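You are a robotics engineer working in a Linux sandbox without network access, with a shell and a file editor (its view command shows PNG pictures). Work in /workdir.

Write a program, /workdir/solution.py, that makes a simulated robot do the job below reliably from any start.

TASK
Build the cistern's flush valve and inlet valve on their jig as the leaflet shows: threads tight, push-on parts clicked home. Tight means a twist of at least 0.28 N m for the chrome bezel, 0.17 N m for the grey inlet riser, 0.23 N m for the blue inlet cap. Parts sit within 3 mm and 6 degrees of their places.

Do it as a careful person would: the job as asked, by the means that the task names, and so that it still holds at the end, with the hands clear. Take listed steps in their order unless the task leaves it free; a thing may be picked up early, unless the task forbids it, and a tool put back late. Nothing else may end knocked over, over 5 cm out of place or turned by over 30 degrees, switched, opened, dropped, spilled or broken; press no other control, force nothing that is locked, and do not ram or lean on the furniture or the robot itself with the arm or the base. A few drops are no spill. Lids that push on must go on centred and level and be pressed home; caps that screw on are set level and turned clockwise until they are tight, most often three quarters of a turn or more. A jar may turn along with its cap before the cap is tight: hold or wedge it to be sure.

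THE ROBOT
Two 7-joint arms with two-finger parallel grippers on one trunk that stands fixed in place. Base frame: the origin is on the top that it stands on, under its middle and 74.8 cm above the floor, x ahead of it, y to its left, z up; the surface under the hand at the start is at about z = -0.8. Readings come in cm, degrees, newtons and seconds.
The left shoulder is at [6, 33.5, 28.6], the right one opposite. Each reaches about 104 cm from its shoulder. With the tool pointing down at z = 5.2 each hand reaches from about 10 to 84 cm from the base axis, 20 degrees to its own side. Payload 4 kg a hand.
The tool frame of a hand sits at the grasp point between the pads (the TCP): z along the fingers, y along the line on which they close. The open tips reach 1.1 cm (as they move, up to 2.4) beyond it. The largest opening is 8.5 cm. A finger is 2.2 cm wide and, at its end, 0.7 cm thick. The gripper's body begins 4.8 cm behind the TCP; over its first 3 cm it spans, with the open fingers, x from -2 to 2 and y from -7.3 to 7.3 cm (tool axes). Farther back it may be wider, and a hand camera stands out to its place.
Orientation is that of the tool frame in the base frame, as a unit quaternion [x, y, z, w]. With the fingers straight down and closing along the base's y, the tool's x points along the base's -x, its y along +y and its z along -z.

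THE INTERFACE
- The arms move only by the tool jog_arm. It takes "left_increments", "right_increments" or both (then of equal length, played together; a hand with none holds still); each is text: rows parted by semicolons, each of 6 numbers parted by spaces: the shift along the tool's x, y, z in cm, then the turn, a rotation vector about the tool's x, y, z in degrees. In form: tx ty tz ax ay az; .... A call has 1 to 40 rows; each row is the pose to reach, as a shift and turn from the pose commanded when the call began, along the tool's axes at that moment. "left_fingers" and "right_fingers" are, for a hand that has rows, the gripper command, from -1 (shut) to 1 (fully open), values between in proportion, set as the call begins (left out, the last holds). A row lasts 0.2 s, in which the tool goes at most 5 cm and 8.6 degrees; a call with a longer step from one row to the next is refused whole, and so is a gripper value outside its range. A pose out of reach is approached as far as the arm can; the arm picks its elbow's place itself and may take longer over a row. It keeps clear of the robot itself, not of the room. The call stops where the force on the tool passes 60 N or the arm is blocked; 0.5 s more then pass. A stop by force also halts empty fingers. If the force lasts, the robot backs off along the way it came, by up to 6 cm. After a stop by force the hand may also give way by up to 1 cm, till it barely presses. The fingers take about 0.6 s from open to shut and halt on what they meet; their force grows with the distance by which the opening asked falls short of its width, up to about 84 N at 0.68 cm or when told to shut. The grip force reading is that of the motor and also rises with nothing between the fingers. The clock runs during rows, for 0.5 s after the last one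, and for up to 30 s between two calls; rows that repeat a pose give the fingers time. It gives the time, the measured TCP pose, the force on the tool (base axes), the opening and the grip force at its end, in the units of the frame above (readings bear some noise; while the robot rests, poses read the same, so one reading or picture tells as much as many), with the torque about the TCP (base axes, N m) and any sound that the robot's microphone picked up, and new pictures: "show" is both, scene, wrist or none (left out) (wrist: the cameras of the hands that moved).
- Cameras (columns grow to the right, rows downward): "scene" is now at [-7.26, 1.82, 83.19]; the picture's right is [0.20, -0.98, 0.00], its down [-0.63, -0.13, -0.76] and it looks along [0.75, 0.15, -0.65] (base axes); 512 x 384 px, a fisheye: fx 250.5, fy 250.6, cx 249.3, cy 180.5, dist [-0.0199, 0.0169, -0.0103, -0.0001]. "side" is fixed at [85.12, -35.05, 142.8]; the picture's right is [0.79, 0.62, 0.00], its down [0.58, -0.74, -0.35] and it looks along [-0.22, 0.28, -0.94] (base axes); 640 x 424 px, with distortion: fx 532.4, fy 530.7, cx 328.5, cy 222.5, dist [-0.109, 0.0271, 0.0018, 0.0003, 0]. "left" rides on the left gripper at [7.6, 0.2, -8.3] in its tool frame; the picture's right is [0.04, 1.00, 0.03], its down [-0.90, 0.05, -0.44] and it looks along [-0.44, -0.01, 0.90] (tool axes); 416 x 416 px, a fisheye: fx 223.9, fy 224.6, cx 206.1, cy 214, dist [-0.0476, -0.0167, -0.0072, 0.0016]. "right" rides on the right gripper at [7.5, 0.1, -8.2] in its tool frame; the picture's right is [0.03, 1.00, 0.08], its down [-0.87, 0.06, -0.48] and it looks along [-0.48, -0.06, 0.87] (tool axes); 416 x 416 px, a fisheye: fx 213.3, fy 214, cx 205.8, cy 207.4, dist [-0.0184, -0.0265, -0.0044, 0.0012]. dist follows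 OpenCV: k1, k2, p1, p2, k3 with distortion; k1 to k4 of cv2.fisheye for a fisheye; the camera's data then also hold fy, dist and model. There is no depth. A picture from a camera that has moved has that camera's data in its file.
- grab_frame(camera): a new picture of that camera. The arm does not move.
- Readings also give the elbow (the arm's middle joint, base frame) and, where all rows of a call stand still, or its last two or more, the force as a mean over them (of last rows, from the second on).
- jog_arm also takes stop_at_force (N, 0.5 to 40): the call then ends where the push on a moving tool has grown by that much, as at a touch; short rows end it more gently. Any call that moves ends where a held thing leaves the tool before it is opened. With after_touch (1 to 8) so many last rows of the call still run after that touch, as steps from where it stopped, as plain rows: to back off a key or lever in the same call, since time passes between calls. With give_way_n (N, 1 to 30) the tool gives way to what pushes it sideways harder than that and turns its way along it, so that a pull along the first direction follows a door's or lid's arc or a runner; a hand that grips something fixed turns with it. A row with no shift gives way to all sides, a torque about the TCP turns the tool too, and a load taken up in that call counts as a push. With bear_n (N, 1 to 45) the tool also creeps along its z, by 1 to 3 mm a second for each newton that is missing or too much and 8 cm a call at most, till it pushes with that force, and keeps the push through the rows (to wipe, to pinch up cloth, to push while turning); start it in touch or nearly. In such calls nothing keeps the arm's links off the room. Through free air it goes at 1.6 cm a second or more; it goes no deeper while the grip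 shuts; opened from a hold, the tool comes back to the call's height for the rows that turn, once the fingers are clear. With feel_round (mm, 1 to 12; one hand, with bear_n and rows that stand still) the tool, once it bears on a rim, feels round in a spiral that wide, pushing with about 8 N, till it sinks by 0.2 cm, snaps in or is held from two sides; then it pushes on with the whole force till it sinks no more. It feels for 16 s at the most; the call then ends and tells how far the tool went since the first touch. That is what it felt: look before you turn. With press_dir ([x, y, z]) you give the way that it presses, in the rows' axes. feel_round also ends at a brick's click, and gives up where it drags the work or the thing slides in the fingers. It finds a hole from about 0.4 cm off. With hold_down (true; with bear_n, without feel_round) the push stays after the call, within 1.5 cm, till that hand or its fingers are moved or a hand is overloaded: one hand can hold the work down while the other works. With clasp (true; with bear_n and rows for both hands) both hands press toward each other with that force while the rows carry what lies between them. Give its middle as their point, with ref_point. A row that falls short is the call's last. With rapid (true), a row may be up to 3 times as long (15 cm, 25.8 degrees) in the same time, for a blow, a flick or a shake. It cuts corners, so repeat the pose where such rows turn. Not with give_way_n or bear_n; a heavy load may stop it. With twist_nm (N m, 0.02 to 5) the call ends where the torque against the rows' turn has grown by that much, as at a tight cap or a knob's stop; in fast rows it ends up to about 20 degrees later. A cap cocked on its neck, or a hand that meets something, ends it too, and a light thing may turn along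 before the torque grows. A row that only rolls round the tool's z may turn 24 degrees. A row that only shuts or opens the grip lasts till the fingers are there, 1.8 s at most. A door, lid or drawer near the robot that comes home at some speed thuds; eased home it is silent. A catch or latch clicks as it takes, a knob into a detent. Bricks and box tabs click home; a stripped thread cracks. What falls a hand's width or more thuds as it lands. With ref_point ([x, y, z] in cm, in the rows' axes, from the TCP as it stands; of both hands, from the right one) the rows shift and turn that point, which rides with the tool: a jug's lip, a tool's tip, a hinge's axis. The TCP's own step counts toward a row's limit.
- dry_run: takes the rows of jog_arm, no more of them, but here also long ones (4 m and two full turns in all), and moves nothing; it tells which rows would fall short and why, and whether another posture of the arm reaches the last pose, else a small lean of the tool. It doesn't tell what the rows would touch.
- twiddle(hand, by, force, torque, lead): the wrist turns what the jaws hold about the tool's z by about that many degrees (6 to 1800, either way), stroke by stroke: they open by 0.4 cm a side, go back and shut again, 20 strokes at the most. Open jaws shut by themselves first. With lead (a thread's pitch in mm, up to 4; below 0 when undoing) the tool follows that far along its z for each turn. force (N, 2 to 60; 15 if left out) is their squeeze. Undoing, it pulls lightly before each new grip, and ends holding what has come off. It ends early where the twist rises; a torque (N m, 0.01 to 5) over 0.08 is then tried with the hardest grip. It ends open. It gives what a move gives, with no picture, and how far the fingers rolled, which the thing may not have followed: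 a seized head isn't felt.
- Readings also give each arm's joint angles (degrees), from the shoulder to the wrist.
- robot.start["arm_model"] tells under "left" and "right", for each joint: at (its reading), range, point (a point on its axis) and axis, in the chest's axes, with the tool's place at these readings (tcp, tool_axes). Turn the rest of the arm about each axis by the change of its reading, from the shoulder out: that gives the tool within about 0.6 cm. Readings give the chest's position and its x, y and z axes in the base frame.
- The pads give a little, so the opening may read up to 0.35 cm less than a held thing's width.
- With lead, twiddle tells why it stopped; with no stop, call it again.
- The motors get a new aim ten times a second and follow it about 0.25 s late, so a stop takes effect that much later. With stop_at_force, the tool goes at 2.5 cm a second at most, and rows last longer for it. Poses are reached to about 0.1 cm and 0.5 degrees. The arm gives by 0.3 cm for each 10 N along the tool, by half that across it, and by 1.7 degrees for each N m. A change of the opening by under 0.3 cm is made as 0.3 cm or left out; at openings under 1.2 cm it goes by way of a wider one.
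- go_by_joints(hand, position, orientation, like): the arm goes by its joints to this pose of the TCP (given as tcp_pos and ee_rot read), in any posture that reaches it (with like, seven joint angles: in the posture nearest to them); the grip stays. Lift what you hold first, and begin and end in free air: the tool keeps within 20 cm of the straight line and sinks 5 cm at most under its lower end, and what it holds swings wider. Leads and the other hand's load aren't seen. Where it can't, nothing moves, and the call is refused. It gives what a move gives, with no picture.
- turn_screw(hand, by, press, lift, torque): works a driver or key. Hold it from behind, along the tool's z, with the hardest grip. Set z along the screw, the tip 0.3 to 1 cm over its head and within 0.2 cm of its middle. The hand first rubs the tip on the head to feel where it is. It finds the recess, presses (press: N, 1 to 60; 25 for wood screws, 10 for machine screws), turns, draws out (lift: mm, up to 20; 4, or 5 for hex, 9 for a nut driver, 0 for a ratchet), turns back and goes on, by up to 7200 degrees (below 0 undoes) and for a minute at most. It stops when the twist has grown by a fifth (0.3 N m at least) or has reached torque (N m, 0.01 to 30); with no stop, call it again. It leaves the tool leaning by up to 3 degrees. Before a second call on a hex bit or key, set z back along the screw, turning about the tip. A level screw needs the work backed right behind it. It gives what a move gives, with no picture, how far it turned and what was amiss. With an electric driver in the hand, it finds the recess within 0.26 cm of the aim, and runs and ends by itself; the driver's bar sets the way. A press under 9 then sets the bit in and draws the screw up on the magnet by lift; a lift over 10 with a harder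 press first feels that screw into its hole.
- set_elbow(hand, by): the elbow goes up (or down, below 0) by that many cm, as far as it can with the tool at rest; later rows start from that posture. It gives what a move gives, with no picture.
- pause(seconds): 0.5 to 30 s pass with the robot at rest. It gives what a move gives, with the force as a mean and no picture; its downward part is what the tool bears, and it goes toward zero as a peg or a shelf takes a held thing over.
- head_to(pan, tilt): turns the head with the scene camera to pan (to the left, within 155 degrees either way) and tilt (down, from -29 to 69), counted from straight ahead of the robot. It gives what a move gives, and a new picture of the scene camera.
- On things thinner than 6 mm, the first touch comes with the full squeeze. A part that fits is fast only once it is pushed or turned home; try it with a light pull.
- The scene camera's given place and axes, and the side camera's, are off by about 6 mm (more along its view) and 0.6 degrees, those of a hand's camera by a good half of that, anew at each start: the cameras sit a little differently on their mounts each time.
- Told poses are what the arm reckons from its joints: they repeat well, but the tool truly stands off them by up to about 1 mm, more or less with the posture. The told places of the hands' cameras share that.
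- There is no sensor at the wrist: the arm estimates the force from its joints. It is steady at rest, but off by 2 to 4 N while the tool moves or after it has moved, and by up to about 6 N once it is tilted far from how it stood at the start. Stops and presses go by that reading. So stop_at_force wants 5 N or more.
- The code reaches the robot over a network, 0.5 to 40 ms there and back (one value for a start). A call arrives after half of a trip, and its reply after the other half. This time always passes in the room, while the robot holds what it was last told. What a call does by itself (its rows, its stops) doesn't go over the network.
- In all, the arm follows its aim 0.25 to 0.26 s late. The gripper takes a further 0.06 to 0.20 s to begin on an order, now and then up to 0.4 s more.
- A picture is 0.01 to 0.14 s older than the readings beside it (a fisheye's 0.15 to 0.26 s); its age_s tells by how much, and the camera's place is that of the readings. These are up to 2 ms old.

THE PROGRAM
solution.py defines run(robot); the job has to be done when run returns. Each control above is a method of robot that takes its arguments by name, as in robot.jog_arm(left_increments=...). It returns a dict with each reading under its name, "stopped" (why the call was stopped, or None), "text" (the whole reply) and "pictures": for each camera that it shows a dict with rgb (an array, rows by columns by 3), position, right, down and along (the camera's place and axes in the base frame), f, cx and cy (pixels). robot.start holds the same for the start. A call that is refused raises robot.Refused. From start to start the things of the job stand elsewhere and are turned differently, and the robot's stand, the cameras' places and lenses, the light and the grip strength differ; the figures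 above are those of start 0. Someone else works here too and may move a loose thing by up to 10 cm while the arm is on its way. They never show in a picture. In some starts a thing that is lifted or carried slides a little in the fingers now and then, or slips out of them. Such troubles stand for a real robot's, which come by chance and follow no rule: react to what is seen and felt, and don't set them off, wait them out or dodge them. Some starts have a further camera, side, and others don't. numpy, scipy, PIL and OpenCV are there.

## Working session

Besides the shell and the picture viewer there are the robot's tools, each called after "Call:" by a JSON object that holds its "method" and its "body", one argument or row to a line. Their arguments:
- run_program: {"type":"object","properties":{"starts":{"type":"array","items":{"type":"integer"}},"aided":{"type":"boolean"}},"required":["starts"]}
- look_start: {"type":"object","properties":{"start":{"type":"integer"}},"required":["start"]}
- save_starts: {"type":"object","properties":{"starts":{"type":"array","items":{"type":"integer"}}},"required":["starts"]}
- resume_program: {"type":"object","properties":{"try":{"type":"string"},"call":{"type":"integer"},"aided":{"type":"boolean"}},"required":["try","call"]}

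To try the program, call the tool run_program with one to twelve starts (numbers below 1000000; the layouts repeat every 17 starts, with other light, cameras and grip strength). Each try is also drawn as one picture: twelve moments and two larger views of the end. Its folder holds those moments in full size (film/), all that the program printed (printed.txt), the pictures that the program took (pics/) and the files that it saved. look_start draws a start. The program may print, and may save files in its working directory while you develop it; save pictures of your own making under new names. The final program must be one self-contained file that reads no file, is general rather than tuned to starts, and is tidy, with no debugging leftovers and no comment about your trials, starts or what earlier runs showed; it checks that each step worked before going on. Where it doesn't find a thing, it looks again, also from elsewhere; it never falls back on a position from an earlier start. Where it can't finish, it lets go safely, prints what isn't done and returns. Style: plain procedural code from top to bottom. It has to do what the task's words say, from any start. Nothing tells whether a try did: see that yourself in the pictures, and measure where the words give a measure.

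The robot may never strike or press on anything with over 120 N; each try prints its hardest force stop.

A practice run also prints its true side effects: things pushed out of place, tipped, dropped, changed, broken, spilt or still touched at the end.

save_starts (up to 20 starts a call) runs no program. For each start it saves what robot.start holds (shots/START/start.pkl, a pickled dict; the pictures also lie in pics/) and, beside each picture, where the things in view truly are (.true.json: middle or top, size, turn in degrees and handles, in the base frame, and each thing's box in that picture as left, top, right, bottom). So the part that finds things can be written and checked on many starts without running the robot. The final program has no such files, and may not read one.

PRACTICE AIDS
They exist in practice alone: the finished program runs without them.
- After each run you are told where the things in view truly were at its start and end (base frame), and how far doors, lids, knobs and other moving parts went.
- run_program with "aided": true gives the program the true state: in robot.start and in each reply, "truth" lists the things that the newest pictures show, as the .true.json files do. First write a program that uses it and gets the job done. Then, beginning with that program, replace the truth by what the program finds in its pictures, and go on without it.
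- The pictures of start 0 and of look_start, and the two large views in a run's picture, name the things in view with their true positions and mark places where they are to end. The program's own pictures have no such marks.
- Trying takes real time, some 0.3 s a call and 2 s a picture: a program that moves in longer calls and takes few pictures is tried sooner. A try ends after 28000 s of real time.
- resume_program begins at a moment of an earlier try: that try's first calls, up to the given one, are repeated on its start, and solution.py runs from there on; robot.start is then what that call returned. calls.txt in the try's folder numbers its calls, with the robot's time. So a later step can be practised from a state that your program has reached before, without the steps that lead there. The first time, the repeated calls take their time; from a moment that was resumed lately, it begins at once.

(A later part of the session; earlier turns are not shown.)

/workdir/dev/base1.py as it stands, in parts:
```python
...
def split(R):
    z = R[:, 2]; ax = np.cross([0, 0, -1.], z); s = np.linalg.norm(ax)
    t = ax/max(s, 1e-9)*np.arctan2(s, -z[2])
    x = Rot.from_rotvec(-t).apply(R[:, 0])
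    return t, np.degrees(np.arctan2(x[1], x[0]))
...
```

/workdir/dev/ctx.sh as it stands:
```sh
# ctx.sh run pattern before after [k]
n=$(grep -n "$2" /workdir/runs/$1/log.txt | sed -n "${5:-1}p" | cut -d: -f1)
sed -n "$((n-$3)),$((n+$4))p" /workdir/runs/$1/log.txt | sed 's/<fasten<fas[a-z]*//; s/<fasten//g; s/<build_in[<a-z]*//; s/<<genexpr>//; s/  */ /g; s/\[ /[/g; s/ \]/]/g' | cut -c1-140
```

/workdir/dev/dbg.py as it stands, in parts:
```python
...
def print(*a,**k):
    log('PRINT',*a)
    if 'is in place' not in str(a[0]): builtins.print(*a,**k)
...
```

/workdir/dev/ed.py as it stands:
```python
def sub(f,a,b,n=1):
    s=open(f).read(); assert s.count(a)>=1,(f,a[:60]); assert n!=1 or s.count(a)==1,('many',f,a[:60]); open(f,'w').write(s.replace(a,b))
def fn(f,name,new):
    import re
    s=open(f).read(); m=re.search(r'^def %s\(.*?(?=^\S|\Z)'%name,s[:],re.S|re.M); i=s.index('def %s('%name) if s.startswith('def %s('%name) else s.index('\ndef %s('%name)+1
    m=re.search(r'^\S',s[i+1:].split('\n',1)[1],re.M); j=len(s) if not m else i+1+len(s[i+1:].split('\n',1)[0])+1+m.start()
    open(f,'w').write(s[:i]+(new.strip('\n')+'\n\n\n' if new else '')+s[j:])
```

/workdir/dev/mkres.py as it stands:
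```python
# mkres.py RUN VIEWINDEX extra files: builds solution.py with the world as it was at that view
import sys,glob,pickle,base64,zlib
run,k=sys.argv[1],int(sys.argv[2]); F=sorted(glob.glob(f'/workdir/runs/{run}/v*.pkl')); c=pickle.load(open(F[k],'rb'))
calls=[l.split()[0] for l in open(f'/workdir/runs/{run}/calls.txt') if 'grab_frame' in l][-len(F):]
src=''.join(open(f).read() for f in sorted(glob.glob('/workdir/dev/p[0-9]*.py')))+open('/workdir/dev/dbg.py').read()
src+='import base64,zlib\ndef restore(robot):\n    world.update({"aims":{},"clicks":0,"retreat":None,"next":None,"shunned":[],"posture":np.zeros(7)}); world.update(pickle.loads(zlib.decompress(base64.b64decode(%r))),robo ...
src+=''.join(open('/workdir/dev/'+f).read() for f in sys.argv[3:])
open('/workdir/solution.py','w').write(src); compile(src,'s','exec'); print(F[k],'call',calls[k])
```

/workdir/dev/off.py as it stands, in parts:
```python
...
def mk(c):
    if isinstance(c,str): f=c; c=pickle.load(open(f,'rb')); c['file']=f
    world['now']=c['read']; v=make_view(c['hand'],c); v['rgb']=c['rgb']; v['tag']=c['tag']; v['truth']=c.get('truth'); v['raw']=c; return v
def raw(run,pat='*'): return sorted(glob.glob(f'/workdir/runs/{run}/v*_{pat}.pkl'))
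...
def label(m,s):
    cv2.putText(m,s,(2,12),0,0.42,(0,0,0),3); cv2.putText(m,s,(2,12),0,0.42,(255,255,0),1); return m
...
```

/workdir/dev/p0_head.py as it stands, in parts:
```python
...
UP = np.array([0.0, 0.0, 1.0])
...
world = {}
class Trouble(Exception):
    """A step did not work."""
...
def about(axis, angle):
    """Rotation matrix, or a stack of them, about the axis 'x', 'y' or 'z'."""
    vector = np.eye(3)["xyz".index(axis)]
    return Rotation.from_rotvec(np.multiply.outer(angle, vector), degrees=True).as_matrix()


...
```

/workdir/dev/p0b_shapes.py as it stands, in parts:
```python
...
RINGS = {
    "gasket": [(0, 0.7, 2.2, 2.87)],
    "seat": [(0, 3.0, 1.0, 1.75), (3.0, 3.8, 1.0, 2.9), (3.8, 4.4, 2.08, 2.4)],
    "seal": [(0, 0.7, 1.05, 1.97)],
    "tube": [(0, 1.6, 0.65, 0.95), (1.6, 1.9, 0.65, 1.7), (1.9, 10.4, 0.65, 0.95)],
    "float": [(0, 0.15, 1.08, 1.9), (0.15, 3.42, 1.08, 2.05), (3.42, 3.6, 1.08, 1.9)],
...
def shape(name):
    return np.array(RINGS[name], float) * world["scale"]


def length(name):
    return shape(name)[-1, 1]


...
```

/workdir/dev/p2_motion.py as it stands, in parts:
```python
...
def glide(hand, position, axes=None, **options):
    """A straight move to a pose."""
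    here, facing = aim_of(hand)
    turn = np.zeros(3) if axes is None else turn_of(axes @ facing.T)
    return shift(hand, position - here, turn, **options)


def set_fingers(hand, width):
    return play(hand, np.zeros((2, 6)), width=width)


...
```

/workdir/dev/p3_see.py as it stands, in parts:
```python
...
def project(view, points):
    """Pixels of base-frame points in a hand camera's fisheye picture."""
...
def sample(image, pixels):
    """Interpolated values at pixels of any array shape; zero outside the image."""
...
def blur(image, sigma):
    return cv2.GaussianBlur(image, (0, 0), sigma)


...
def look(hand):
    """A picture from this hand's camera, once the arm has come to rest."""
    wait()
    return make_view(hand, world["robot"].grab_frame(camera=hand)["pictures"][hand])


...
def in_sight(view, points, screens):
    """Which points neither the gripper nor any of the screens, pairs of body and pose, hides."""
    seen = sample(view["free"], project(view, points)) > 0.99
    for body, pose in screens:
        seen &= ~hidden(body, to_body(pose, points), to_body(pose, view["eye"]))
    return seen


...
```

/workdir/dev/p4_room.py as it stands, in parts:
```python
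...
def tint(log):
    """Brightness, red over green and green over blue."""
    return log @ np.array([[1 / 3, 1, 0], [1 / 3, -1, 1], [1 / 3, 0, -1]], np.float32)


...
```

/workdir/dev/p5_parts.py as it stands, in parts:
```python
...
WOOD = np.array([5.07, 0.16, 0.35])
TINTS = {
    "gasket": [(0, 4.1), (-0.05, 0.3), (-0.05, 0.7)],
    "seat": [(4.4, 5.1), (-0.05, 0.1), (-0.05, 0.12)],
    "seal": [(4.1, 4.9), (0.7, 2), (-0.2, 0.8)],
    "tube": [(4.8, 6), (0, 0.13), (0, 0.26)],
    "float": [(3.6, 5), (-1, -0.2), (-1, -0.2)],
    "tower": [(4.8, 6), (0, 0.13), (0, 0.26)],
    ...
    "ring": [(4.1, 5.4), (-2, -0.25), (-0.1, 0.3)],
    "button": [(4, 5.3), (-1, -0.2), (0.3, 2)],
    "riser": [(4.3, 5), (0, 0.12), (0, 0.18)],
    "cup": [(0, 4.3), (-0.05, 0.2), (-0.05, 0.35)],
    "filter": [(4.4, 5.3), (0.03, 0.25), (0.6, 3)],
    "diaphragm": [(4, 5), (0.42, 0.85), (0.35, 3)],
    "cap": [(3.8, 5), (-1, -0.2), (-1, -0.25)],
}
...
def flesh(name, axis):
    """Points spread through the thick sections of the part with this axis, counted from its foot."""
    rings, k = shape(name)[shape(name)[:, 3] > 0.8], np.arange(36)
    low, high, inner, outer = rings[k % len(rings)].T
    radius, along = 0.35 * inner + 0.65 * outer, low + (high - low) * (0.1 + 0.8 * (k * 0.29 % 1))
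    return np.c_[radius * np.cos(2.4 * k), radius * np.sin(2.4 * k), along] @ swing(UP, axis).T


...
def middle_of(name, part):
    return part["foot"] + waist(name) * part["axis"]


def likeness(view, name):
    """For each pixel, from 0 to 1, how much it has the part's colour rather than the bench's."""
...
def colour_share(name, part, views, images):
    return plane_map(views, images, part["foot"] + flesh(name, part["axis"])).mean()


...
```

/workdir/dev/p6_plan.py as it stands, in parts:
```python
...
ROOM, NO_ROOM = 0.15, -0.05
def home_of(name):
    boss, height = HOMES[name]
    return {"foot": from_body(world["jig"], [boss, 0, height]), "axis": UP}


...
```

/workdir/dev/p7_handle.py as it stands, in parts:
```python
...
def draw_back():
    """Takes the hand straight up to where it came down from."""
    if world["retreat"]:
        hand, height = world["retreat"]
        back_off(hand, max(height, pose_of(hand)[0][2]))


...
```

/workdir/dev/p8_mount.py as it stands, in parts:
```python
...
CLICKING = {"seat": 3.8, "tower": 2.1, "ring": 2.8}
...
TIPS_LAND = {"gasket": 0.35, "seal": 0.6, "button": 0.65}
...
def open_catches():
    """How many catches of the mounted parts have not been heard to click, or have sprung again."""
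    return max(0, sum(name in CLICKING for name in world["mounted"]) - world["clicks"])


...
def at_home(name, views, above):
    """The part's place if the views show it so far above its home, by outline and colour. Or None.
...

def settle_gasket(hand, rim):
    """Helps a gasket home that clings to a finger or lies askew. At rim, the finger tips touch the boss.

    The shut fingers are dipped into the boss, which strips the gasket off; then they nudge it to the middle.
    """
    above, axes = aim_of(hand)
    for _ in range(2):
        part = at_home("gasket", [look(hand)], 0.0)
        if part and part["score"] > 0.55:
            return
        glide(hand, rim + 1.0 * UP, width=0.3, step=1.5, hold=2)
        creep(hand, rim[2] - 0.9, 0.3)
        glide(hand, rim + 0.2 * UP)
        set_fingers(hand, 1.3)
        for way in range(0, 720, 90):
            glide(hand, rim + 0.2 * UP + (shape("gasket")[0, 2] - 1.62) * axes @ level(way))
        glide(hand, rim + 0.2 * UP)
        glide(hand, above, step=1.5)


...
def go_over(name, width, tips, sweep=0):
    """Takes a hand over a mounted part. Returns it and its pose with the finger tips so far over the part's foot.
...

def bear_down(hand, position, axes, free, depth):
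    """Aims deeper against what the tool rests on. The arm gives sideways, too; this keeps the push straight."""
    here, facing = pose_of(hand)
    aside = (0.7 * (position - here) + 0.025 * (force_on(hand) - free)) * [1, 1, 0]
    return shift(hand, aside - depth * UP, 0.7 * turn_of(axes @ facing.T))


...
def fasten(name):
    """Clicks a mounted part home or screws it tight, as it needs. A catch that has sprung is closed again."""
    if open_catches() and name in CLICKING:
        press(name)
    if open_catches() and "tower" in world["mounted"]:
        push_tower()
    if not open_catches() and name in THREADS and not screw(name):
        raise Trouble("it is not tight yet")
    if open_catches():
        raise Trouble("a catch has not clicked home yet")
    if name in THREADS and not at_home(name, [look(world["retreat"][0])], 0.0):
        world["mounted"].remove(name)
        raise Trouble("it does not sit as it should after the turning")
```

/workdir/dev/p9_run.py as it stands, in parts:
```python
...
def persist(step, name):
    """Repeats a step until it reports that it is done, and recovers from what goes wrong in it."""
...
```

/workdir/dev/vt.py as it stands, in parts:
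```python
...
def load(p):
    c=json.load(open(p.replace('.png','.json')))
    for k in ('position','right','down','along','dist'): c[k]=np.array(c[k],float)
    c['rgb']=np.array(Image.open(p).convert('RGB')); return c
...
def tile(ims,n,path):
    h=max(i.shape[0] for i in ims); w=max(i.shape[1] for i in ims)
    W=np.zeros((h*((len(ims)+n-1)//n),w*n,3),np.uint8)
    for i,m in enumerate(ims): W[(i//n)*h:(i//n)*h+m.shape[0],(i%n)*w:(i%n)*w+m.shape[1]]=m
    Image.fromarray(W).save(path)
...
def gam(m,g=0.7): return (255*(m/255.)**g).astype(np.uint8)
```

```bash
cd /workdir/dev; sh ctx.sh 040_start1008 "sight seal" 0 48 | grep -v go_joints; ls ../runs/040_start1008/v0[2-5]* | xargs -n1 basename | tr '\n' ' '
```

```text
 sight seal [-0.07 0.06 0.01] [0. 0. 1.] score 0.29
 glide<pick t349 r [53.93 -24.61 3.39] F [-0.5 0.8 1.] Tz0.12 w 5.68 0.1 e[0 0 -2] 
 glide<lower<pick t350 r [53.9 -24.61 1.71] F [-0.2 1.6 -0.3] Tz0.00 w 5.68 0.2 e[-3 0 -2] 
 creep<pick t351 r [53.93 -24.62 1.6] F [-0.1 1.5 -0.3] Tz0.02 w 5.68 0.0 e[0 -1 2] 
 creep<pick t351 r [53.95 -24.61 1.45] F [-0.1 1.6 -0.3] Tz0.02 w 5.68 0.6 e[2 0 2] 
 creep<pick t352 r [53.96 -24.6 1.44] F [-1. 1.4 3.5] Tz0.00 w 5.68 1.0 e[3 1 16] 
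 glide<pick t353 r [53.91 -24.61 1.76] F [0.3 1.1 -1.3] Tz-0.01 w 5.68 0.0 e[-2 0 -3] 
 set_fingers<pick t354 r [53.91 -24.62 1.79] F [-0.2 0.4 -0.2] Tz0.03 w 3.56 0.1 e[-2 -1 0] 
 wait<look<pick t355 r [53.91 -24.62 1.79] F [-0.3 0.3 -0.3] Tz0.05 w 3.56 0.4 e[-2 -1 0] 
 load seal [0.06 0.03 2.32] moved [0.06 0.03 -0.] [0.09 -0. -0.] score 0.74
 pick t356 r [53.88 -24.59 5.49] F [-0.2 0.8 -0.1] Tz0.12 w 3.56 0.3 e[-5 2 2] 
 wait<look<put_in t363 r [49.34 -13.65 9.35] d[-0.01 0.03 2.57] F [-0.7 0.9 0.1] Tz0.05 w 3.56 0.1 e[-1 3 1] 
 load seal [0.06 0.04 2.32] moved [-0.01 0. -0.] [0.07 -0. 0.] score 0.67
 home seal [0.01 -0.05 -0.] score 0.58
 glide<insert<put_in t364 r [49.39 -13.74 7.75] d[0.04 -0.07 0.97] F [-0.2 0.9 1.] Tz-0.03 w 3.56 0.3 e[3 -2 2] 
 glide<insert<put_in t365 r [49.29 -13.77 7.73] d[-0.06 -0.1 0.95] F [0. 0.7 0.8] Tz-0.04 w 3.56 0.1 e[-3 -2 0] 
 creep<insert t366 r [49.33 -13.75 7.6] d[-0.02 -0.08 0.82] F [0. 0.6 1.] Tz-0.05 w 3.56 0.4 e[1 0 2] 
 creep<insert t366 r [49.34 -13.76 7.46] d[-0.01 -0.09 0.68] F [-0.4 0.6 1.1] Tz-0.03 w 3.56 0.3 e[2 -1 3] 
 creep<insert t367 r [49.36 -13.72 7.36] d[0.01 -0.05 0.58] F [-0.1 0.5 1.6] Tz-0.02 w 3.56 0.5 e[4 3 8] 
 creep<insert t368 r [49.35 -13.72 7.36] d[0. -0.05 0.58] F [-1.3 0.1 5.] Tz-0.02 w 3.56 0.1 e[3 3 23] 
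 back_off<put_in t369 r [49.36 -13.72 7.36] d[0.01 -0.05 0.58] F [-0.4 0.4 1.6] Tz-0.01 w 3.56 0.3 e[4 3 0] 
 set_fingers<release<put_in t370 r [49.35 -13.73 7.36] F [-0.5 0.3 1.] Tz-0.02 w 5.68 0.1 e[-1 -1 0] 
 release<put_in t371 r [49.29 -13.74 11.89] F [-1.2 0.6 -2.5] Tz-0.03 w 5.68 0.1 e[-7 -2 3] 
 set_fingers<put_in<build_i t372 r [49.29 -13.74 11.88] F [-1.2 0.7 -2.6] Tz-0.04 w 8.53 0.1 e[-7 -2 2] 
 wait<look<put_in t373 r [49.29 -13.74 11.88] F [-1.2 0.6 -2.6] Tz-0.04 w 8.53 0.0 e[-7 -2 2] 
 at_home seal NO
PRINT At the seal: it does not sit as it should.
 back_off<draw_back<recover t374 r [49.29 -13.74 11.88] F [-1.2 0.6 -2.6] Tz-0.04 w 8.53 0.1 e[-7 -2 0] 
 set_fingers<look_around<fi t375 l [42.37 23.17 66.07] F [1.7 -2.3 -1.7] Tz0.18 w 8.53 0.0 e[-2 3 -1] 
 glide<look_around<find_aga t376 r [49.27 -13.85 17.49] F [-1.1 0.2 -1.1] Tz-0.03 w 8.53 0.1 e[-2 -1 6] 
 set_fingers<look_around<fi t377 r [49.29 -13.86 17.44] F [-1.1 0.3 -1.1] Tz-0.04 w 8.53 0.1 e[0 -2 1] 
 wait<look<close_ups<look_a t387 r [49.03 -7.23 17.28] F [-1.9 0.3 0.4] Tz0.10 w 8.53 0.1 e[5 1 0] 
 wait<look<close_ups<look_a t398 r [43.45 -16.34 17.35] F [-1.1 0.7 0.] Tz-0.08 w 8.53 0.0 e[-4 2 7] 
 wait<look<close_ups<look_a t409 r [53.91 -18.37 17.31] F [0. 2.5 0.4] Tz0.24 w 8.53 0.1 e[-3 3 3] 
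 at_home seal [0.04 0.04 0.07] [-0.06 -0.19 57.] score 0.85
DONE seal [] t409
PRINT The seal is in place.
v020_putin-gasket.pkl v021_settlegasket-gasket.pkl v022_putin-gasket.pkl v023_pick-seat.pkl v024_pick-seat.pkl v025_setdown-seat.pkl v026_pick-seat.pkl v027_pick-seat.pkl v028_putin-seat.pkl v029_putin-seat.pkl v030_goover-seat.pkl v031_pick-seal.pkl v032_pick-seal.pkl v033_putin-seal.pkl v034_putin-seal.pkl v035_closeups-seal.pkl v036_closeups-seal.pkl v037_closeups-seal.pkl v038_pick-tube.pkl v039_pick-tube.pkl v040_putin-tube.pkl v041_putin-tube.pkl v042_pick-float.pkl v043_pick-float.pkl v044_setdown-float.pkl v045_pick-float.pkl v046_pick-float.pkl v047_putin-float.pkl v048_setdown-float.pkl v049_closeups-float.pkl v050_closeups-float.pkl v051_closeups-float.pkl v052_pick-float.pkl v053_pick-float.pkl v054_putin-float.pkl v055_putin-float.pkl v056_closeups-float.pkl v057_closeups-float.pkl v058_closeups-float.pkl v059_pick-tower.pkl 
```

```bash
cd /workdir/dev; export OMP_NUM_THREADS=1 OPENBLAS_NUM_THREADS=1; cat > zv.py <<'E'
# zv.py run:name:idx...: views zoomed on the part's home (or, for pick views, on the TCP's way down)
exec(open('/workdir/dev/off.py').read())
ims=[]
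for a in sys.argv[1:]:
    run,name,ks=a.split(':'); F=raw(run)
    for k in ks.split(','):
        f=F[int(k)] if k.isdigit() else raw(run,'putin-'+name)[int(k[1:])]
        c=pickle.load(open(f,'rb')); world.update(c['world']); v=mk(c); p=home_of(name)['foot']+length(name)/2*UP
        if 'pick' in f and name in world['parts']: p=middle_of(name,world['parts'][name])
        u=project(v,p[None])[0]; half=6*v['focal'][0]/np.linalg.norm(p-v['eye']); s=160/half
        m=gam(cv2.warpAffine(v['rgb'],np.array([[s,0,160-s*u[0]],[0,s,160-s*u[1]]]),(320,320),flags=cv2.INTER_CUBIC),0.6).copy(); ims.append(label(m,run[9:]+' '+os.path.basename(f)))
tile(ims,5,'/tmp/t.png')
E
python3 zv.py 033_start188:seal:p0,p1 033_start199:seal:p1 040_start1003:seal:p1 040_start1008:seal:31,33,34,35 040_start1008:float:47,54,55,56,57,58  040_start1008:tube:41; grep -n "at_home tube.*score 0.42\|at_home float.*score 0.39" ../runs/0[34]*/log.txt
```

```text
../runs/040_start1008/log.txt:278: at_home tube [ 0.05 -0.09  0.01] [ 0.54 -0.6  56.99] score 0.42
../runs/040_start1008/log.txt:627: at_home float [-0.02 -0.05 -0.  ] [-0.11  0.08 57.  ] score 0.39
```

View /tmp/t.png

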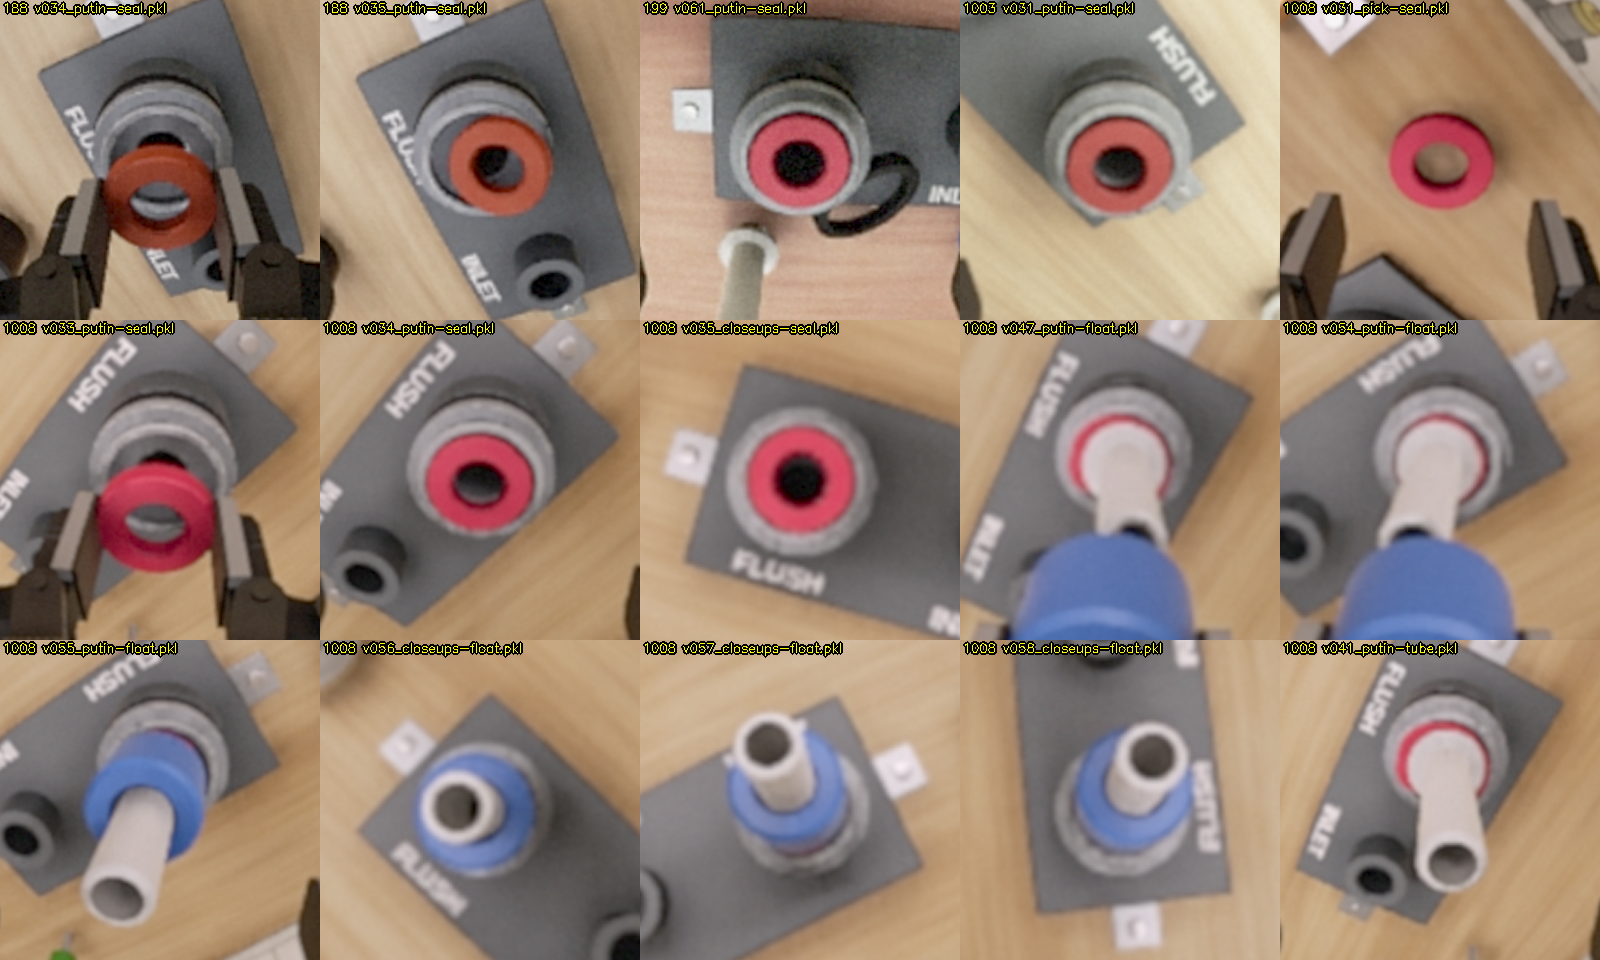

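```bash
cd /workdir/dev; export OMP_NUM_THREADS=1 OPENBLAS_NUM_THREADS=1; cat > t_col.py <<'E'
exec(open('/workdir/dev/off.py').read())
rows={n:[] for n in RINGS}; seen=set()
for d in sorted(glob.glob('/workdir/runs/0[34]*_start*'))[::-1]:
    run=os.path.basename(d); s=int(run.split('start')[1])
    for n in RINGS:
        F=raw(run,'pick-'+n)
        if (s,n) in seen: continue
        for a,b in zip(F,F[1:]):
            cb=pickle.load(open(b,'rb'))
            if not cb['world']['held'] or n not in cb['world']['parts']: continue
            world.update(cb['world']); v=mk(a); p=world['parts'][n]
            P=p['foot']+flesh(n,p['axis']); ok=in_sight(v,P,())
            col=np.median(sample(tint(blur(v['log'],0.6)),project(v,P))[ok],axis=0); w=tint(world['wood'][v['hand']])
            rows[n].append(np.r_[s,colour_share(n,p,[v],[likeness(v,n)]),col-(w-WOOD)*[1,0.3,0.35]]); seen.add((s,n)); break
pickle.dump(rows,open('col.pkl','wb'))
for n,r in rows.items():
    r=np.array(r); o=np.argsort(r[:,1])
    print('%-9s'%n,len(r),TINTS[n],'min',r[:,2:].min(0),'max',r[:,2:].max(0),'worst',[(int(x[0]),round(x[1],2)) for x in r[o[:4]].tolist()])
E
python3 t_col.py; sh ctx.sh 040_start1008 "home tube" 2 22 | grep -v go_joints
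```

```text
gasket    40 [(0, 4.1), (-0.05, 0.3), (-0.05, 0.7)] min [ 3.21 -0.02  0.  ] max [3.84 0.14 0.22] worst [(193, 0.88), (176, 0.9), (1009, 0.9), (185, 0.9)]
seat      41 [(4.4, 5.1), (-0.05, 0.1), (-0.05, 0.12)] min [ 4.47 -0.07 -0.05] max [5.09 0.11 0.13] worst [(200, 0.66), (1014, 0.71), (1008, 0.71), (181, 0.72)]
seal      41 [(4.1, 4.9), (0.7, 2), (-0.2, 0.8)] min [ 4.02  0.8  -0.37] max [4.7  1.44 0.69] worst [(1008, 0.06), (193, 0.38), (170, 0.79), (200, 0.81)]
tube      40 [(4.8, 6), (0, 0.13), (0, 0.26)] min [ 4.8  -0.04 -0.05] max [5.57 0.15 0.35] worst [(193, 0.45), (176, 0.48), (178, 0.52), (179, 0.56)]
float     39 [(3.6, 5), (-1, -0.2), (-1, -0.2)] min [ 4.15 -0.73 -0.66] max [ 4.95 -0.25 -0.24] worst [(1005, 0.5), (1009, 0.62), (178, 0.62), (173, 0.64)]
tower     38 [(4.8, 6), (0, 0.13), (0, 0.26)] min [ 4.41 -0.02 -0.01] max [5.63 0.15 0.24] worst [(191, 0.45), (178, 0.5), (1011, 0.52), (4, 0.52)]
bezel     39 [(4.4, 6), (-0.05, 0.13), (-0.05, 0.26)] min [ 4.28 -0.03  0.01] max [5.55 0.17 0.23] worst [(189, 0.46), (1005, 0.53), (200, 0.54), (1011, 0.55)]
ring      37 [(4.1, 5.4), (-2, -0.25), (-0.1, 0.3)] min [ 4.44 -1.22 -0.07] max [ 5.01 -0.46  0.29] worst [(199, 0.82), (1011, 0.82), (182, 0.86), (200, 0.92)]
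button    38 [(4, 5.3), (-1, -0.2), (0.3, 2)] min [ 3.82 -0.73  0.42] max [ 5.03 -0.33  1.04] worst [(187, 0.5), (0, 0.78), (1006, 0.88), (173, 0.92)]
riser     35 [(4.3, 5), (0, 0.12), (0, 0.18)] min [ 4.23 -0.04  0.04] max [4.95 0.14 0.23] worst [(173, 0.52), (176, 0.54), (178, 0.54), (14, 0.58)]
cup       35 [(0, 4.3), (-0.05, 0.2), (-0.05, 0.35)] min [ 3.57 -0.03 -0.  ] max [4.24 0.14 0.19] worst [(180, 0.56), (1014, 0.69), (5, 0.71), (1013, 0.72)]
filter    36 [(4.4, 5.3), (0.03, 0.25), (0.6, 3)] min [3.64 0.03 0.73] max [5.13 0.33 2.32] worst [(200, 0.25), (183, 0.36), (178, 0.47), (180, 0.91)]
diaphragm 35 [(4, 5), (0.42, 0.85), (0.35, 3)] min [3.97 0.53 0.41] max [4.82 0.89 1.84] worst [(192, 0.59), (185, 0.73), (194, 0.73), (170, 0.76)]
cap       31 [(3.8, 5), (-1, -0.2), (-1, -0.25)] min [ 4.31 -0.85 -0.67] max [ 4.96 -0.18 -0.26] worst [(1013, 0.78), (181, 0.78), (191, 0.83), (180, 0.84)]
 wait<look<put_in t432 r [49.4 -13.74 15.45] d[-0.03 -0.01 3.52] F [-0.5 1.9 -0.5] Tz0.10 w 1.84 49.5 e[0 -4 0] 
 load tube [0.06 -0.05 8.3] moved [0. 0.01 0.] [0.11 0.01 -0.] score 0.61
 home tube [-0.06 -0.01 0.] score 0.62
 glide<insert<put_in t433 r [49.29 -13.75 13.85] d[-0.14 -0.03 1.92] F [-0.1 1.2 0.2] Tz-0.02 w 1.84 48.7 e[-3 -5 0] 
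 glide<insert<put_in t434 r [49.31 -13.74 13.9] d[-0.12 -0.02 1.97] F [-0.1 1.2 0.3] Tz0.00 w 1.84 48.2 e[4 -3 5] 
 creep<insert t435 r [49.29 -13.71 13.66] d[-0.12 0.01 1.73] F [-0.1 1. 0.4] Tz-0.10 w 1.84 48.8 e[2 0 -4] 
 creep<insert t435 r [49.28 -13.74 13.53] d[-0.15 -0.02 1.6] F [-0.4 1.2 0.2] Tz-0.03 w 1.84 48.8 e[1 -3 -2] 
 creep<insert t436 r [49.28 -13.74 13.38] d[-0.15 -0.02 1.45] F [-0.4 0.9 0.1] Tz0.07 w 1.84 49.2 e[1 -3 -2] 
 creep<insert t437 r [49.28 -13.76 13.28] d[-0.15 -0.04 1.35] F [-0.5 1.1 -0.3] Tz0.07 w 1.84 48.9 e[1 -5 3] 
 creep<insert t438 r [49.27 -13.74 13.15] d[-0.16 -0.02 1.22] F [-0.6 1.3 -0.6] Tz0.04 w 1.84 49.1 e[0 -3 5] 
 creep<insert t438 r [49.27 -13.76 12.89] d[-0.16 -0.04 0.96] F [-0.7 1.1 -0.5] Tz0.01 w 1.84 49.1 e[0 -5 -6] 
 creep<insert t439 r [49.28 -13.76 12.91] d[-0.15 -0.04 0.98] F [-0.7 1.2 -0.4] Tz0.03 w 1.84 48.4 e[1 -5 -2] 
 creep<insert t440 r [49.27 -13.77 12.79] d[-0.16 -0.05 0.86] F [-0.9 0.8 -0.1] Tz0.07 w 1.84 48.4 e[0 -6 1] 
 creep<insert t440 r [49.29 -13.74 12.68] d[-0.14 -0.02 0.75] F [-0.8 1.1 -0.2] Tz-0.03 w 1.84 48.5 e[2 -3 5] 
 creep<insert t441 r [49.3 -13.69 12.44] d[-0.11 0.03 0.51] F [-0.5 0.7 0.] Tz-0.04 w 1.84 48.5 e[3 2 -4] 
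 creep<insert t442 r [49.34 -13.72 12.34] d[-0.07 0. 0.41] F [-0.8 0.5 -0.2] Tz-0.02 w 1.84 48.6 e[7 -1 1] 
 creep<insert t442 r [49.28 -13.73 12.17] d[-0.08 0. 0.24] F [1.2 1.3 -1.] Tz-0.05 w 1.84 48.7 e[1 -2 -1] 
 creep<insert t443 r [49.34 -13.72 12.07] d[-0.07 0. 0.14] F [-0.2 1.2 -0.5] Tz0.10 w 1.84 49.2 e[7 -1 4] 
 creep<insert t444 r [49.31 -13.71 11.93] d[-0.1 0.01 -0.] F [-0.7 1. 0.5] Tz0.25 w 1.84 48.5 e[4 0 5] 
 creep<insert t445 r [49.28 -13.74 11.94] d[-0.11 0. 0.01] F [-2.1 -0.1 4.6] Tz0.16 w 1.84 49.0 e[1 -3 21] 
 back_off<put_in t445 r [49.27 -13.71 12.] d[-0.14 -0. 0.07] F [-0.4 0. -0.1] Tz0.19 w 1.84 48.9 e[0 0 6] 
 set_fingers<release<put_in t446 r [49.25 -13.71 11.95] F [-1.5 1.1 -1.5] Tz0.14 w 3.64 0.0 e[-2 0 -5] 
 release<put_in t448 r [49.24 -13.7 16.52] F [0. 0.5 -2.4] Tz-0.04 w 3.64 0.1 e[-3 1 2] 
 set_fingers<put_in<build_i t449 r [49.24 -13.72 16.5] F [0. 0.5 -2.3] Tz-0.04 w 8.53 0.1 e[-3 -1 0] 
 wait<look<put_in t450 r [49.24 -13.72 16.5] F [-0.1 0.5 -2.3] Tz-0.04 w 8.53 0.0 e[-3 -1 0] 
```

```bash
cd /workdir/dev; grep -n " home float\| home tower\|at_home\|PRINT\| load float" ../runs/040_start1008/log.txt | head -30 | cut -c1-120; sh ctx.sh 040_start1008 "home float" 0 150 | grep -B1 "back_off" | grep creep | cut -c1-100 | head -34; echo; sh ctx.sh 040_start1008 "at_home float" 50 0 | cut -c1-110
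```

```text
99: at_home gasket [0.01 0.09 0.05] [ 0.72  0.4  56.99] score 0.67
102: at_home gasket [0.   0.1  0.06] [ 0.99  0.5  56.99] score 0.72
105:PRINT The gasket is in place.
169: at_home seat [-0.05 -0.03  0.12] [ 0.74  0.12 57.  ] score 0.78
186:PRINT The seat is in place.
220: at_home seal NO
221:PRINT At the seal: it does not sit as it should.
238: at_home seal [0.04 0.04 0.07] [-0.06 -0.19 57.  ] score 0.85
240:PRINT The seal is in place.
278: at_home tube [ 0.05 -0.09  0.01] [ 0.54 -0.6  56.99] score 0.42
281:PRINT The tube is in place.
291: load float [-0.85  0.    2.75] moved [-0.  0. -0.] [ 0.06 -0.03  0.03] score 0.56
299: load float [-0.96  0.05  2.74] moved [-0.12  0.05 -0.01] [-0.07  0.02 -0.03] score 0.57
312: load float [0.03 0.04 4.5 ] moved [ 0.01  0.04 -0.  ] [0.09 0.   0.  ] score 0.73
318: load float [0.03 0.01 4.49] moved [-0.   -0.03 -0.01] [ 0.07 -0.    0.  ] score 0.73
319: home float [ 0.03 -0.1  -0.  ] score 0.20
489:PRINT At the float: it does not go in.
495: load float [0.04 0.04 4.07] moved [ 0.02  0.03 -0.42] [0.6  0.09 0.  ] score 0.53
516: at_home float NO
525: load float [0.03 0.05 4.48] moved [ 0.01  0.05 -0.  ] [0.15 0.01 0.  ] score 0.74
531: load float [-0.1   0.04  4.48] moved [-0.13 -0.01 -0.  ] [-0.07 -0.01 -0.  ] score 0.51
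532: home float [-0.09  0.09  0.  ] score 0.20
610: at_home float NO
611:PRINT At the float: it does not sit as it should.
627: at_home float [-0.02 -0.05 -0.  ] [-0.11  0.08 57.  ] score 0.39
629:PRINT The float is in place.
646:PRINT At the tower: the tower slipped out of the fingers.
667: at_home tower NO
710: home tower [ 0.01  0.03 -0.  ] score 0.05
758: at_home tower [0.09 0.03 0.11] [-0.67 -0.23 57.  ] score 0.65
 creep<insert t509 r [49.41 -13.75 18.24] d[0.04 -0.07 8.26] F [-0.3 1.5 3.] Tz0.01 w 4.0 58.9 e[5 3
 creep<insert t512 r [49.31 -13.81 18.2] d[-0.07 -0.13 8.22] F [-1.4 1.1 3.7] Tz0.07 w 4.0 58.9 e[7 
 creep<insert t517 r [49.56 -13.72 18.15] d[0.18 -0.04 8.17] F [-1.5 0.7 3.] Tz-0.02 w 4.0 58.1 e[8 
 creep<insert t522 r [49.36 -13.96 17.76] d[-0.01 -0.28 7.78] F [-0.7 0.8 3.] Tz0.16 w 3.96 57.1 e[3
 creep<insert t526 r [49.25 -13.6 17.68] d[-0.12 0.09 7.7] F [-1.5 1.5 2.5] Tz0.10 w 3.96 56.9 e[-2 
 creep<insert t529 r [49.45 -13.79 17.74] d[0.07 -0.11 7.76] F [-1.6 1.6 1.7] Tz0.01 w 3.96 56.7 e[0
 creep<insert t532 r [49.43 -13.65 17.8] d[0.05 0.03 7.82] F [-1.5 2. 3.6] Tz-0.01 w 3.96 57.2 e[3 1
 creep<insert t536 r [49.26 -13.93 17.75] d[-0.11 -0.24 7.77] F [-0.8 2. 4.9] Tz0.13 w 3.96 56.4 e[5
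 creep<insert t540 r [49.23 -13.67 17.76] d[-0.14 0.01 7.78] F [-0.9 0.6 4.1] Tz0.11 w 3.96 57.1 e[8
 creep<insert t544 r [49.21 -13.85 17.75] d[-0.16 -0.17 7.77] F [-0.3 0.9 4.3] Tz0.04 w 3.96 57.1 e[
 creep<insert t546 r [49.62 -13.85 17.78] d[0.24 -0.17 7.8] F [-1. 1.6 3.3] Tz-0.06 w 3.96 57.1 e[5 
 creep<insert t550 r [49.59 -13.6 17.77] d[0.21 0.08 7.79] F [-1.5 1.1 3.8] Tz0.09 w 3.96 57.9 e[7 3
 creep<insert t554 r [49.64 -13.67 17.76] d[0.26 0.01 7.78] F [-0.8 0.2 3.5] Tz-0.11 w 3.96 57.3 e[4
 creep<insert t557 r [49.47 -13.99 17.76] d[0.11 -0.31 7.78] F [-1.4 1.4 4.4] Tz-0.06 w 3.96 57.0 e[
 creep<insert t561 r [49.36 -13.51 17.73] d[-0.01 0.17 7.75] F [-0.9 1.7 4.6] Tz0.04 w 3.96 57.1 e[5
 creep<insert t564 r [49.43 -13.97 17.77] d[0.06 -0.28 7.79] F [-1. 1.3 4.8] Tz0.16 w 3.96 57.4 e[13
 creep<insert t568 r [49.23 -13.58 17.74] d[-0.14 0.1 7.76] F [-1.9 0.2 5.3] Tz0.10 w 3.96 57.3 e[4 
 creep<insert t571 r [49.13 -13.9 17.78] d[-0.24 -0.21 7.8] F [-0.9 0.9 6.] Tz-0.04 w 3.96 56.8 e[4 
 creep<insert t575 r [49.15 -13.71 17.82] d[-0.21 -0.03 7.84] F [-0.6 0.4 4.4] Tz0.02 w 3.96 57.0 e[
 creep<insert t578 r [49.6 -13.97 17.87] d[0.23 -0.28 7.89] F [-0.9 -0.4 4.7] Tz0.00 w 3.96 57.1 e[6
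 creep<insert t582 r [49.47 -13.48 17.78] d[0.08 0.21 7.8] F [-1.6 0.1 5.5] Tz0.01 w 3.96 57.4 e[4 6
 creep<insert t586 r [49.12 -13.85 17.79] d[-0.24 -0.17 7.81] F [-0.9 1.2 3.7] Tz0.02 w 3.96 57.0 e[
 creep<insert t589 r [49.73 -13.76 17.82] d[0.36 -0.08 7.84] F [-2. 0.8 4.] Tz0.00 w 3.96 56.8 e[4 5
 creep<insert t593 r [49.65 -13.55 17.81] d[0.27 0.13 7.83] F [-1.6 0.4 3.6] Tz0.01 w 3.96 57.0 e[1 
 creep<insert t596 r [49.31 -13.99 17.84] d[-0.06 -0.3 7.86] F [-0.5 2. 6.7] Tz0.08 w 3.96 57.4 e[13
 creep<insert t600 r [49.12 -13.51 17.82] d[-0.25 0.18 7.84] F [-0.3 1.1 4.4] Tz0.04 w 3.96 57.1 e[5
 creep<insert t604 r [49.74 -13.67 17.84] d[0.37 0.01 7.86] F [-1.2 1.7 4.3] Tz-0.05 w 3.96 57.5 e[1
 creep<insert t608 r [49.71 -13.84 17.84] d[0.34 -0.15 7.86] F [-0.8 1.8 5.1] Tz-0.07 w 3.96 57.5 e[

 back_off<insert<put_in t608 r [49.71 -13.93 18.13] d[0.33 -0.26 8.15] F [-1.2 1.5 -1.2] Tz0.00 w 3.96 57.4 e[
 glide<insert<put_in t609 r [49.54 -13.45 18.18] d[0.16 0.22 8.2] F [-2. 1.5 -0.6] Tz0.11 w 3.96 57.4 e[-1 6 5
 creep<insert t610 r [49.5 -13.52 18.05] d[0.12 0.15 8.07] F [-1.8 1.7 -0.4] Tz0.16 w 3.96 56.7 e[-5 -1 7] 
 creep<insert t611 r [49.5 -13.51 17.86] d[0.12 0.16 7.88] F [-2.2 1.6 3.5] Tz0.18 w 3.96 57.0 e[-5 0 3] 
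 creep<insert t611 r [49.51 -13.51 17.88] d[0.13 0.16 7.9] F [-1.8 1.7 1.1] Tz0.15 w 3.96 56.9 e[-4 0 10] 
 creep<insert t612 r [49.54 -13.46 17.84] d[0.16 0.23 7.86] F [-2.5 1.6 5.3] Tz0.04 w 3.96 57.0 e[-1 5 36] 
 back_off<insert<put_in t613 r [49.5 -13.48 18.15] d[0.12 0.19 8.17] F [-1.5 2.1 -0.9] Tz-0.12 w 3.96 56.6 e[-
 glide<insert<put_in t613 r [48.91 -13.84 18.06] d[-0.47 -0.17 8.08] F [-1.2 2.3 0.] Tz0.11 w 3.96 56.7 e[0 -5
 creep<insert t614 r [48.91 -13.8 17.97] d[-0.47 -0.13 7.99] F [-0.9 2. 0.2] Tz0.08 w 3.96 57.2 e[0 -1 -3] 
 creep<insert t615 r [48.94 -13.82 17.87] d[-0.44 -0.15 7.89] F [-1.2 2. 1.3] Tz0.14 w 3.96 57.6 e[3 -3 2] 
 creep<insert t616 r [48.95 -13.81 17.85] d[-0.42 -0.14 7.87] F [-1. 2. 3.] Tz0.17 w 3.96 56.8 e[4 -2 7] 
 creep<insert t616 r [49.05 -13.78 17.8] d[-0.31 -0.1 7.82] F [-1.1 1.5 7.5] Tz0.17 w 3.96 57.8 e[14 1 32] 
 back_off<insert<put_in t617 r [48.91 -13.82 17.99] d[-0.48 -0.15 8.01] F [-0.4 1.8 -0.4] Tz0.11 w 3.96 57.5 e
 glide<insert<put_in t618 r [48.98 -14.01 18.01] d[-0.4 -0.34 8.03] F [-0.7 2. -0.2] Tz0.02 w 3.96 56.5 e[1 -1
 creep<insert t618 r [48.99 -13.98 17.9] d[-0.39 -0.31 7.92] F [-0.8 1.7 0.1] Tz-0.05 w 3.96 57.0 e[2 2 6] 
 creep<insert t619 r [49.01 -13.97 17.88] d[-0.36 -0.3 7.9] F [-1. 1.3 2.7] Tz-0.06 w 3.96 57.6 e[4 3 10] 
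 creep<insert t620 r [49.11 -13.93 17.82] d[-0.25 -0.25 7.84] F [0. 0.3 5.7] Tz-0.05 w 3.96 57.4 e[14 7 34] 
 back_off<insert<put_in t620 r [48.96 -13.98 18.07] d[-0.43 -0.31 8.09] F [0. 0.3 -1.] Tz-0.05 w 3.96 57.3 e[-
 glide<insert<put_in t621 r [49.48 -14.14 18.07] d[0.1 -0.47 8.09] F [-1. 0.8 -1.2] Tz-0.02 w 3.96 57.2 e[9 -3
 creep<insert t622 r [49.45 -14.14 17.93] d[0.07 -0.47 7.95] F [-0.8 1.1 -1.] Tz0.01 w 3.96 56.6 e[6 -3 1] 
 creep<insert t622 r [49.45 -14.14 17.88] d[0.07 -0.47 7.9] F [-0.6 1.3 0.2] Tz0.02 w 3.96 57.1 e[6 -3 10] 
 creep<insert t623 r [49.52 -14.1 17.84] d[0.14 -0.41 7.86] F [-1.4 1. 5.6] Tz-0.18 w 3.96 57.5 e[13 1 36] 
 back_off<insert<put_in t624 r [49.41 -14.1 18.04] d[0.03 -0.43 8.06] F [-0.8 1.3 -1.4] Tz-0.15 w 3.96 57.2 e[
PRINT At the float: it does not go in.
 back_off<draw_back<free_ha t625 r [49.4 -14.13 20.46] F [-1.4 1.7 -2.4] Tz-0.17 w 3.96 57.4 e[-1 -3 17] 
 go_joints<route<travel<set t627 r [30.93 12.95 17.96] F [-1. 0.7 0.5] Tz0.02 w 3.96 57.1 e[-5 -2 -4] 
 go_joints<route<travel<set t629 r [30.95 12.96 10.85] F [-1.5 1.2 0.] Tz0.11 w 3.96 57.7 e[-3 -1 -7] 
 glide<set_down<free_hand t630 r [30.94 12.96 5.87] F [-0.9 1. 0.2] Tz0.23 w 3.96 57.0 e[-4 -1 -5] 
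 wait<look<set_down<free_ha t631 r [30.95 12.98 5.92] F [-0.9 0.9 0.1] Tz0.22 w 3.96 56.8 e[-3 1 0] 
 load float [0.04 0.04 4.07] moved [0.02 0.03 -0.42] [0.6 0.09 0.] score 0.53
 glide<set_down<free_hand t632 r [30.89 12.93 4.4] F [-1.2 0.6 -1.2] Tz0.12 w 3.96 56.7 e[-2 -1 0] 
 glide<lower<set_down t633 r [30.91 12.92 3.55] F [-0.8 1.1 0.4] Tz0.10 w 3.96 57.2 e[0 0 0] STOP 
 set_fingers<release<set_do t635 r [30.91 12.91 3.54] F [-0.9 1. -0.1] Tz0.10 w 5.96 0.0 e[0 -1 -1] 
 release<set_down<free_hand t636 r [30.93 12.94 10.57] F [-1.6 0.7 -1.1] Tz-0.05 w 5.96 0.1 e[2 2 2] 
 back_off<draw_back<recover t637 r [30.93 12.92 10.94] F [-1.5 0.6 -1.3] Tz0.01 w 5.96 0.0 e[2 0 2] 
 set_fingers<look_around<fi t638 l [42.37 23.17 66.07] F [1.4 -2.2 -1.6] Tz0.20 w 8.53 0.1 e[-2 3 -1] 
 glide<look_around<find_aga t639 r [31. 12.88 17.4] F [-0.9 1.3 -1.6] Tz0.09 w 5.96 0.0 e[-2 3 -3] 
 set_fingers<look_around<fi t640 r [30.99 12.88 17.4] F [-1.1 1. -1.6] Tz0.09 w 8.53 0.2 e[-3 3 -3] 
 go_joints<route<travel<clo t647 r [27.35 17.09 14.48] F [-2.2 0.1 -0.4] Tz-0.04 w 8.53 0.1 e[-3 -1 1] 
 wait<look<close_ups<look_a t648 r [27.35 17.09 14.48] F [-2.2 0.1 -0.3] Tz-0.03 w 8.53 0.1 e[-3 -1 1] 
 go_joints<route<travel<clo t650 r [27.4 17.07 17.98] F [-0.9 1. -0.9] Tz-0.07 w 8.53 0.0 e[0 1 -2] 
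 go_joints<route<travel<clo t653 r [28.24 13.65 17.13] F [-1.7 1.9 -0.6] Tz-0.10 w 8.53 0.0 e[3 0 0] 
 go_joints<route<travel<clo t657 r [28.36 8.2 17.95] F [-2. 1.9 0.5] Tz-0.07 w 8.53 0.1 e[-3 1 -5] 
 go_joints<route<travel<clo t658 r [28.42 8.16 14.45] F [-1.9 1.7 -0.4] Tz-0.08 w 8.53 0.1 e[3 -3 -2] 
 wait<look<close_ups<look_a t659 r [28.41 8.17 14.49] F [-1.9 1.6 -0.3] Tz-0.09 w 8.53 0.0 e[2 -2 2] 
 go_joints<route<travel<clo t660 r [28.51 8.12 18.08] F [-1. 1. -1.9] Tz-0.11 w 8.53 0.1 e[-1 -1 8] 
 go_joints<route<travel<clo t664 r [33.46 10.68 17.11] F [-1. 1.2 -1.3] Tz-0.04 w 8.53 0.1 e[0 3 -6] 
 go_joints<route<travel<clo t668 r [36.47 12.16 17.98] F [-1. 1.7 -1.5] Tz0.09 w 8.53 0.0 e[6 -3 -2] 
 go_joints<route<travel<clo t669 r [36.47 12.18 14.44] F [-0.9 2.6 0.3] Tz0.20 w 8.53 0.1 e[6 -1 -3] 
 wait<look<close_ups<look_a t670 r [36.47 12.16 14.5] F [-0.8 2.6 0.4] Tz0.19 w 8.53 0.1 e[6 -3 3] 
 at_home float NO
```

```bash
cd /workdir/dev; export OMP_NUM_THREADS=1 OPENBLAS_NUM_THREADS=1; python3 - <<'E'
from ed import *
sub('p5_parts.py','"seal": [(4.1, 4.9), (0.7, 2), (-0.2, 0.8)]','"seal": [(4, 4.9), (0.7, 2), (-0.7, 0.85)]')
sub('p5_parts.py','"filter": [(4.4, 5.3), (0.03, 0.25), (0.6, 3)]','"filter": [(4.1, 5.3), (0, 0.32), (0.65, 3)]')
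sub('p5_parts.py','"diaphragm": [(4, 5), (0.42, 0.85), (0.35, 3)]','"diaphragm": [(3.9, 5), (0.42, 0.9), (0.35, 3)]')
sub('p5_parts.py','"button": [(4, 5.3)','"button": [(3.8, 5.3)')
sub('p5_parts.py','"cap": [(3.8, 5), (-1, -0.2)','"cap": [(3.8, 5), (-1, -0.15)')
sub('p5_parts.py','"float": [(3.6, 5), (-1, -0.2)','"float": [(3.6, 5), (-1, -0.15)')
sub('p8_mount.py','''def bear_down(''','''def settle_seal():
    """Sees that the seal lies flat in the seat. If it rests on the rim, the fingers close round it from three sides."""
    width = 2 * shape("seal")[0, 3]
    hand, position, axes = go_over("seal", width, TIPS_LAND["seal"] + 0.1, 120)
    if not lies_flat("seal", hand):
        for turn in (0, -60, -120):
            set_fingers(hand, width + 2.6)
            glide(hand, position, about("z", turn) @ axes, step=1.5)
            set_fingers(hand, width + 0.1)
        set_fingers(hand, width + 1.0)
        draw_back()
        if not lies_flat("seal", hand):
            raise Trouble("it does not lie flat yet")


def bear_down(''')
sub('p8_mount.py','''def settle_gasket(''','''def lies_flat(name, hand):
    """Whether a limp ring shows its whole outline at its home, as it does not when it lies askew."""
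    part = at_home(name, [look(hand)], 0.0)
    return part is not None and part["score"] > 0.55


def settle_gasket(''')
sub('p8_mount.py','''        part = at_home("gasket", [look(hand)], 0.0)
        if part and part["score"] > 0.55:
''','''        if lies_flat("gasket", hand):
''')
sub('p8_mount.py','''    if open_catches() and name in CLICKING:
''','''    if name == "seal":
        settle_seal()
    if open_catches() and name in CLICKING:
''')
E
cat > r3.py <<'E'
def run(robot):
    restore(robot); world['room']=ROOM; world['next']='seal'
    world['parts']['seal']=home_of('seal'); world['mounted'].append('seal')
    for n in ('seal','tube','float'):
        world['next']=n; persist(build_in,n)
E
python3 mkres.py 040_start1007 31 r3.py
```

```text
/workdir/runs/040_start1007/v031_putin-seal.pkl call 222
```

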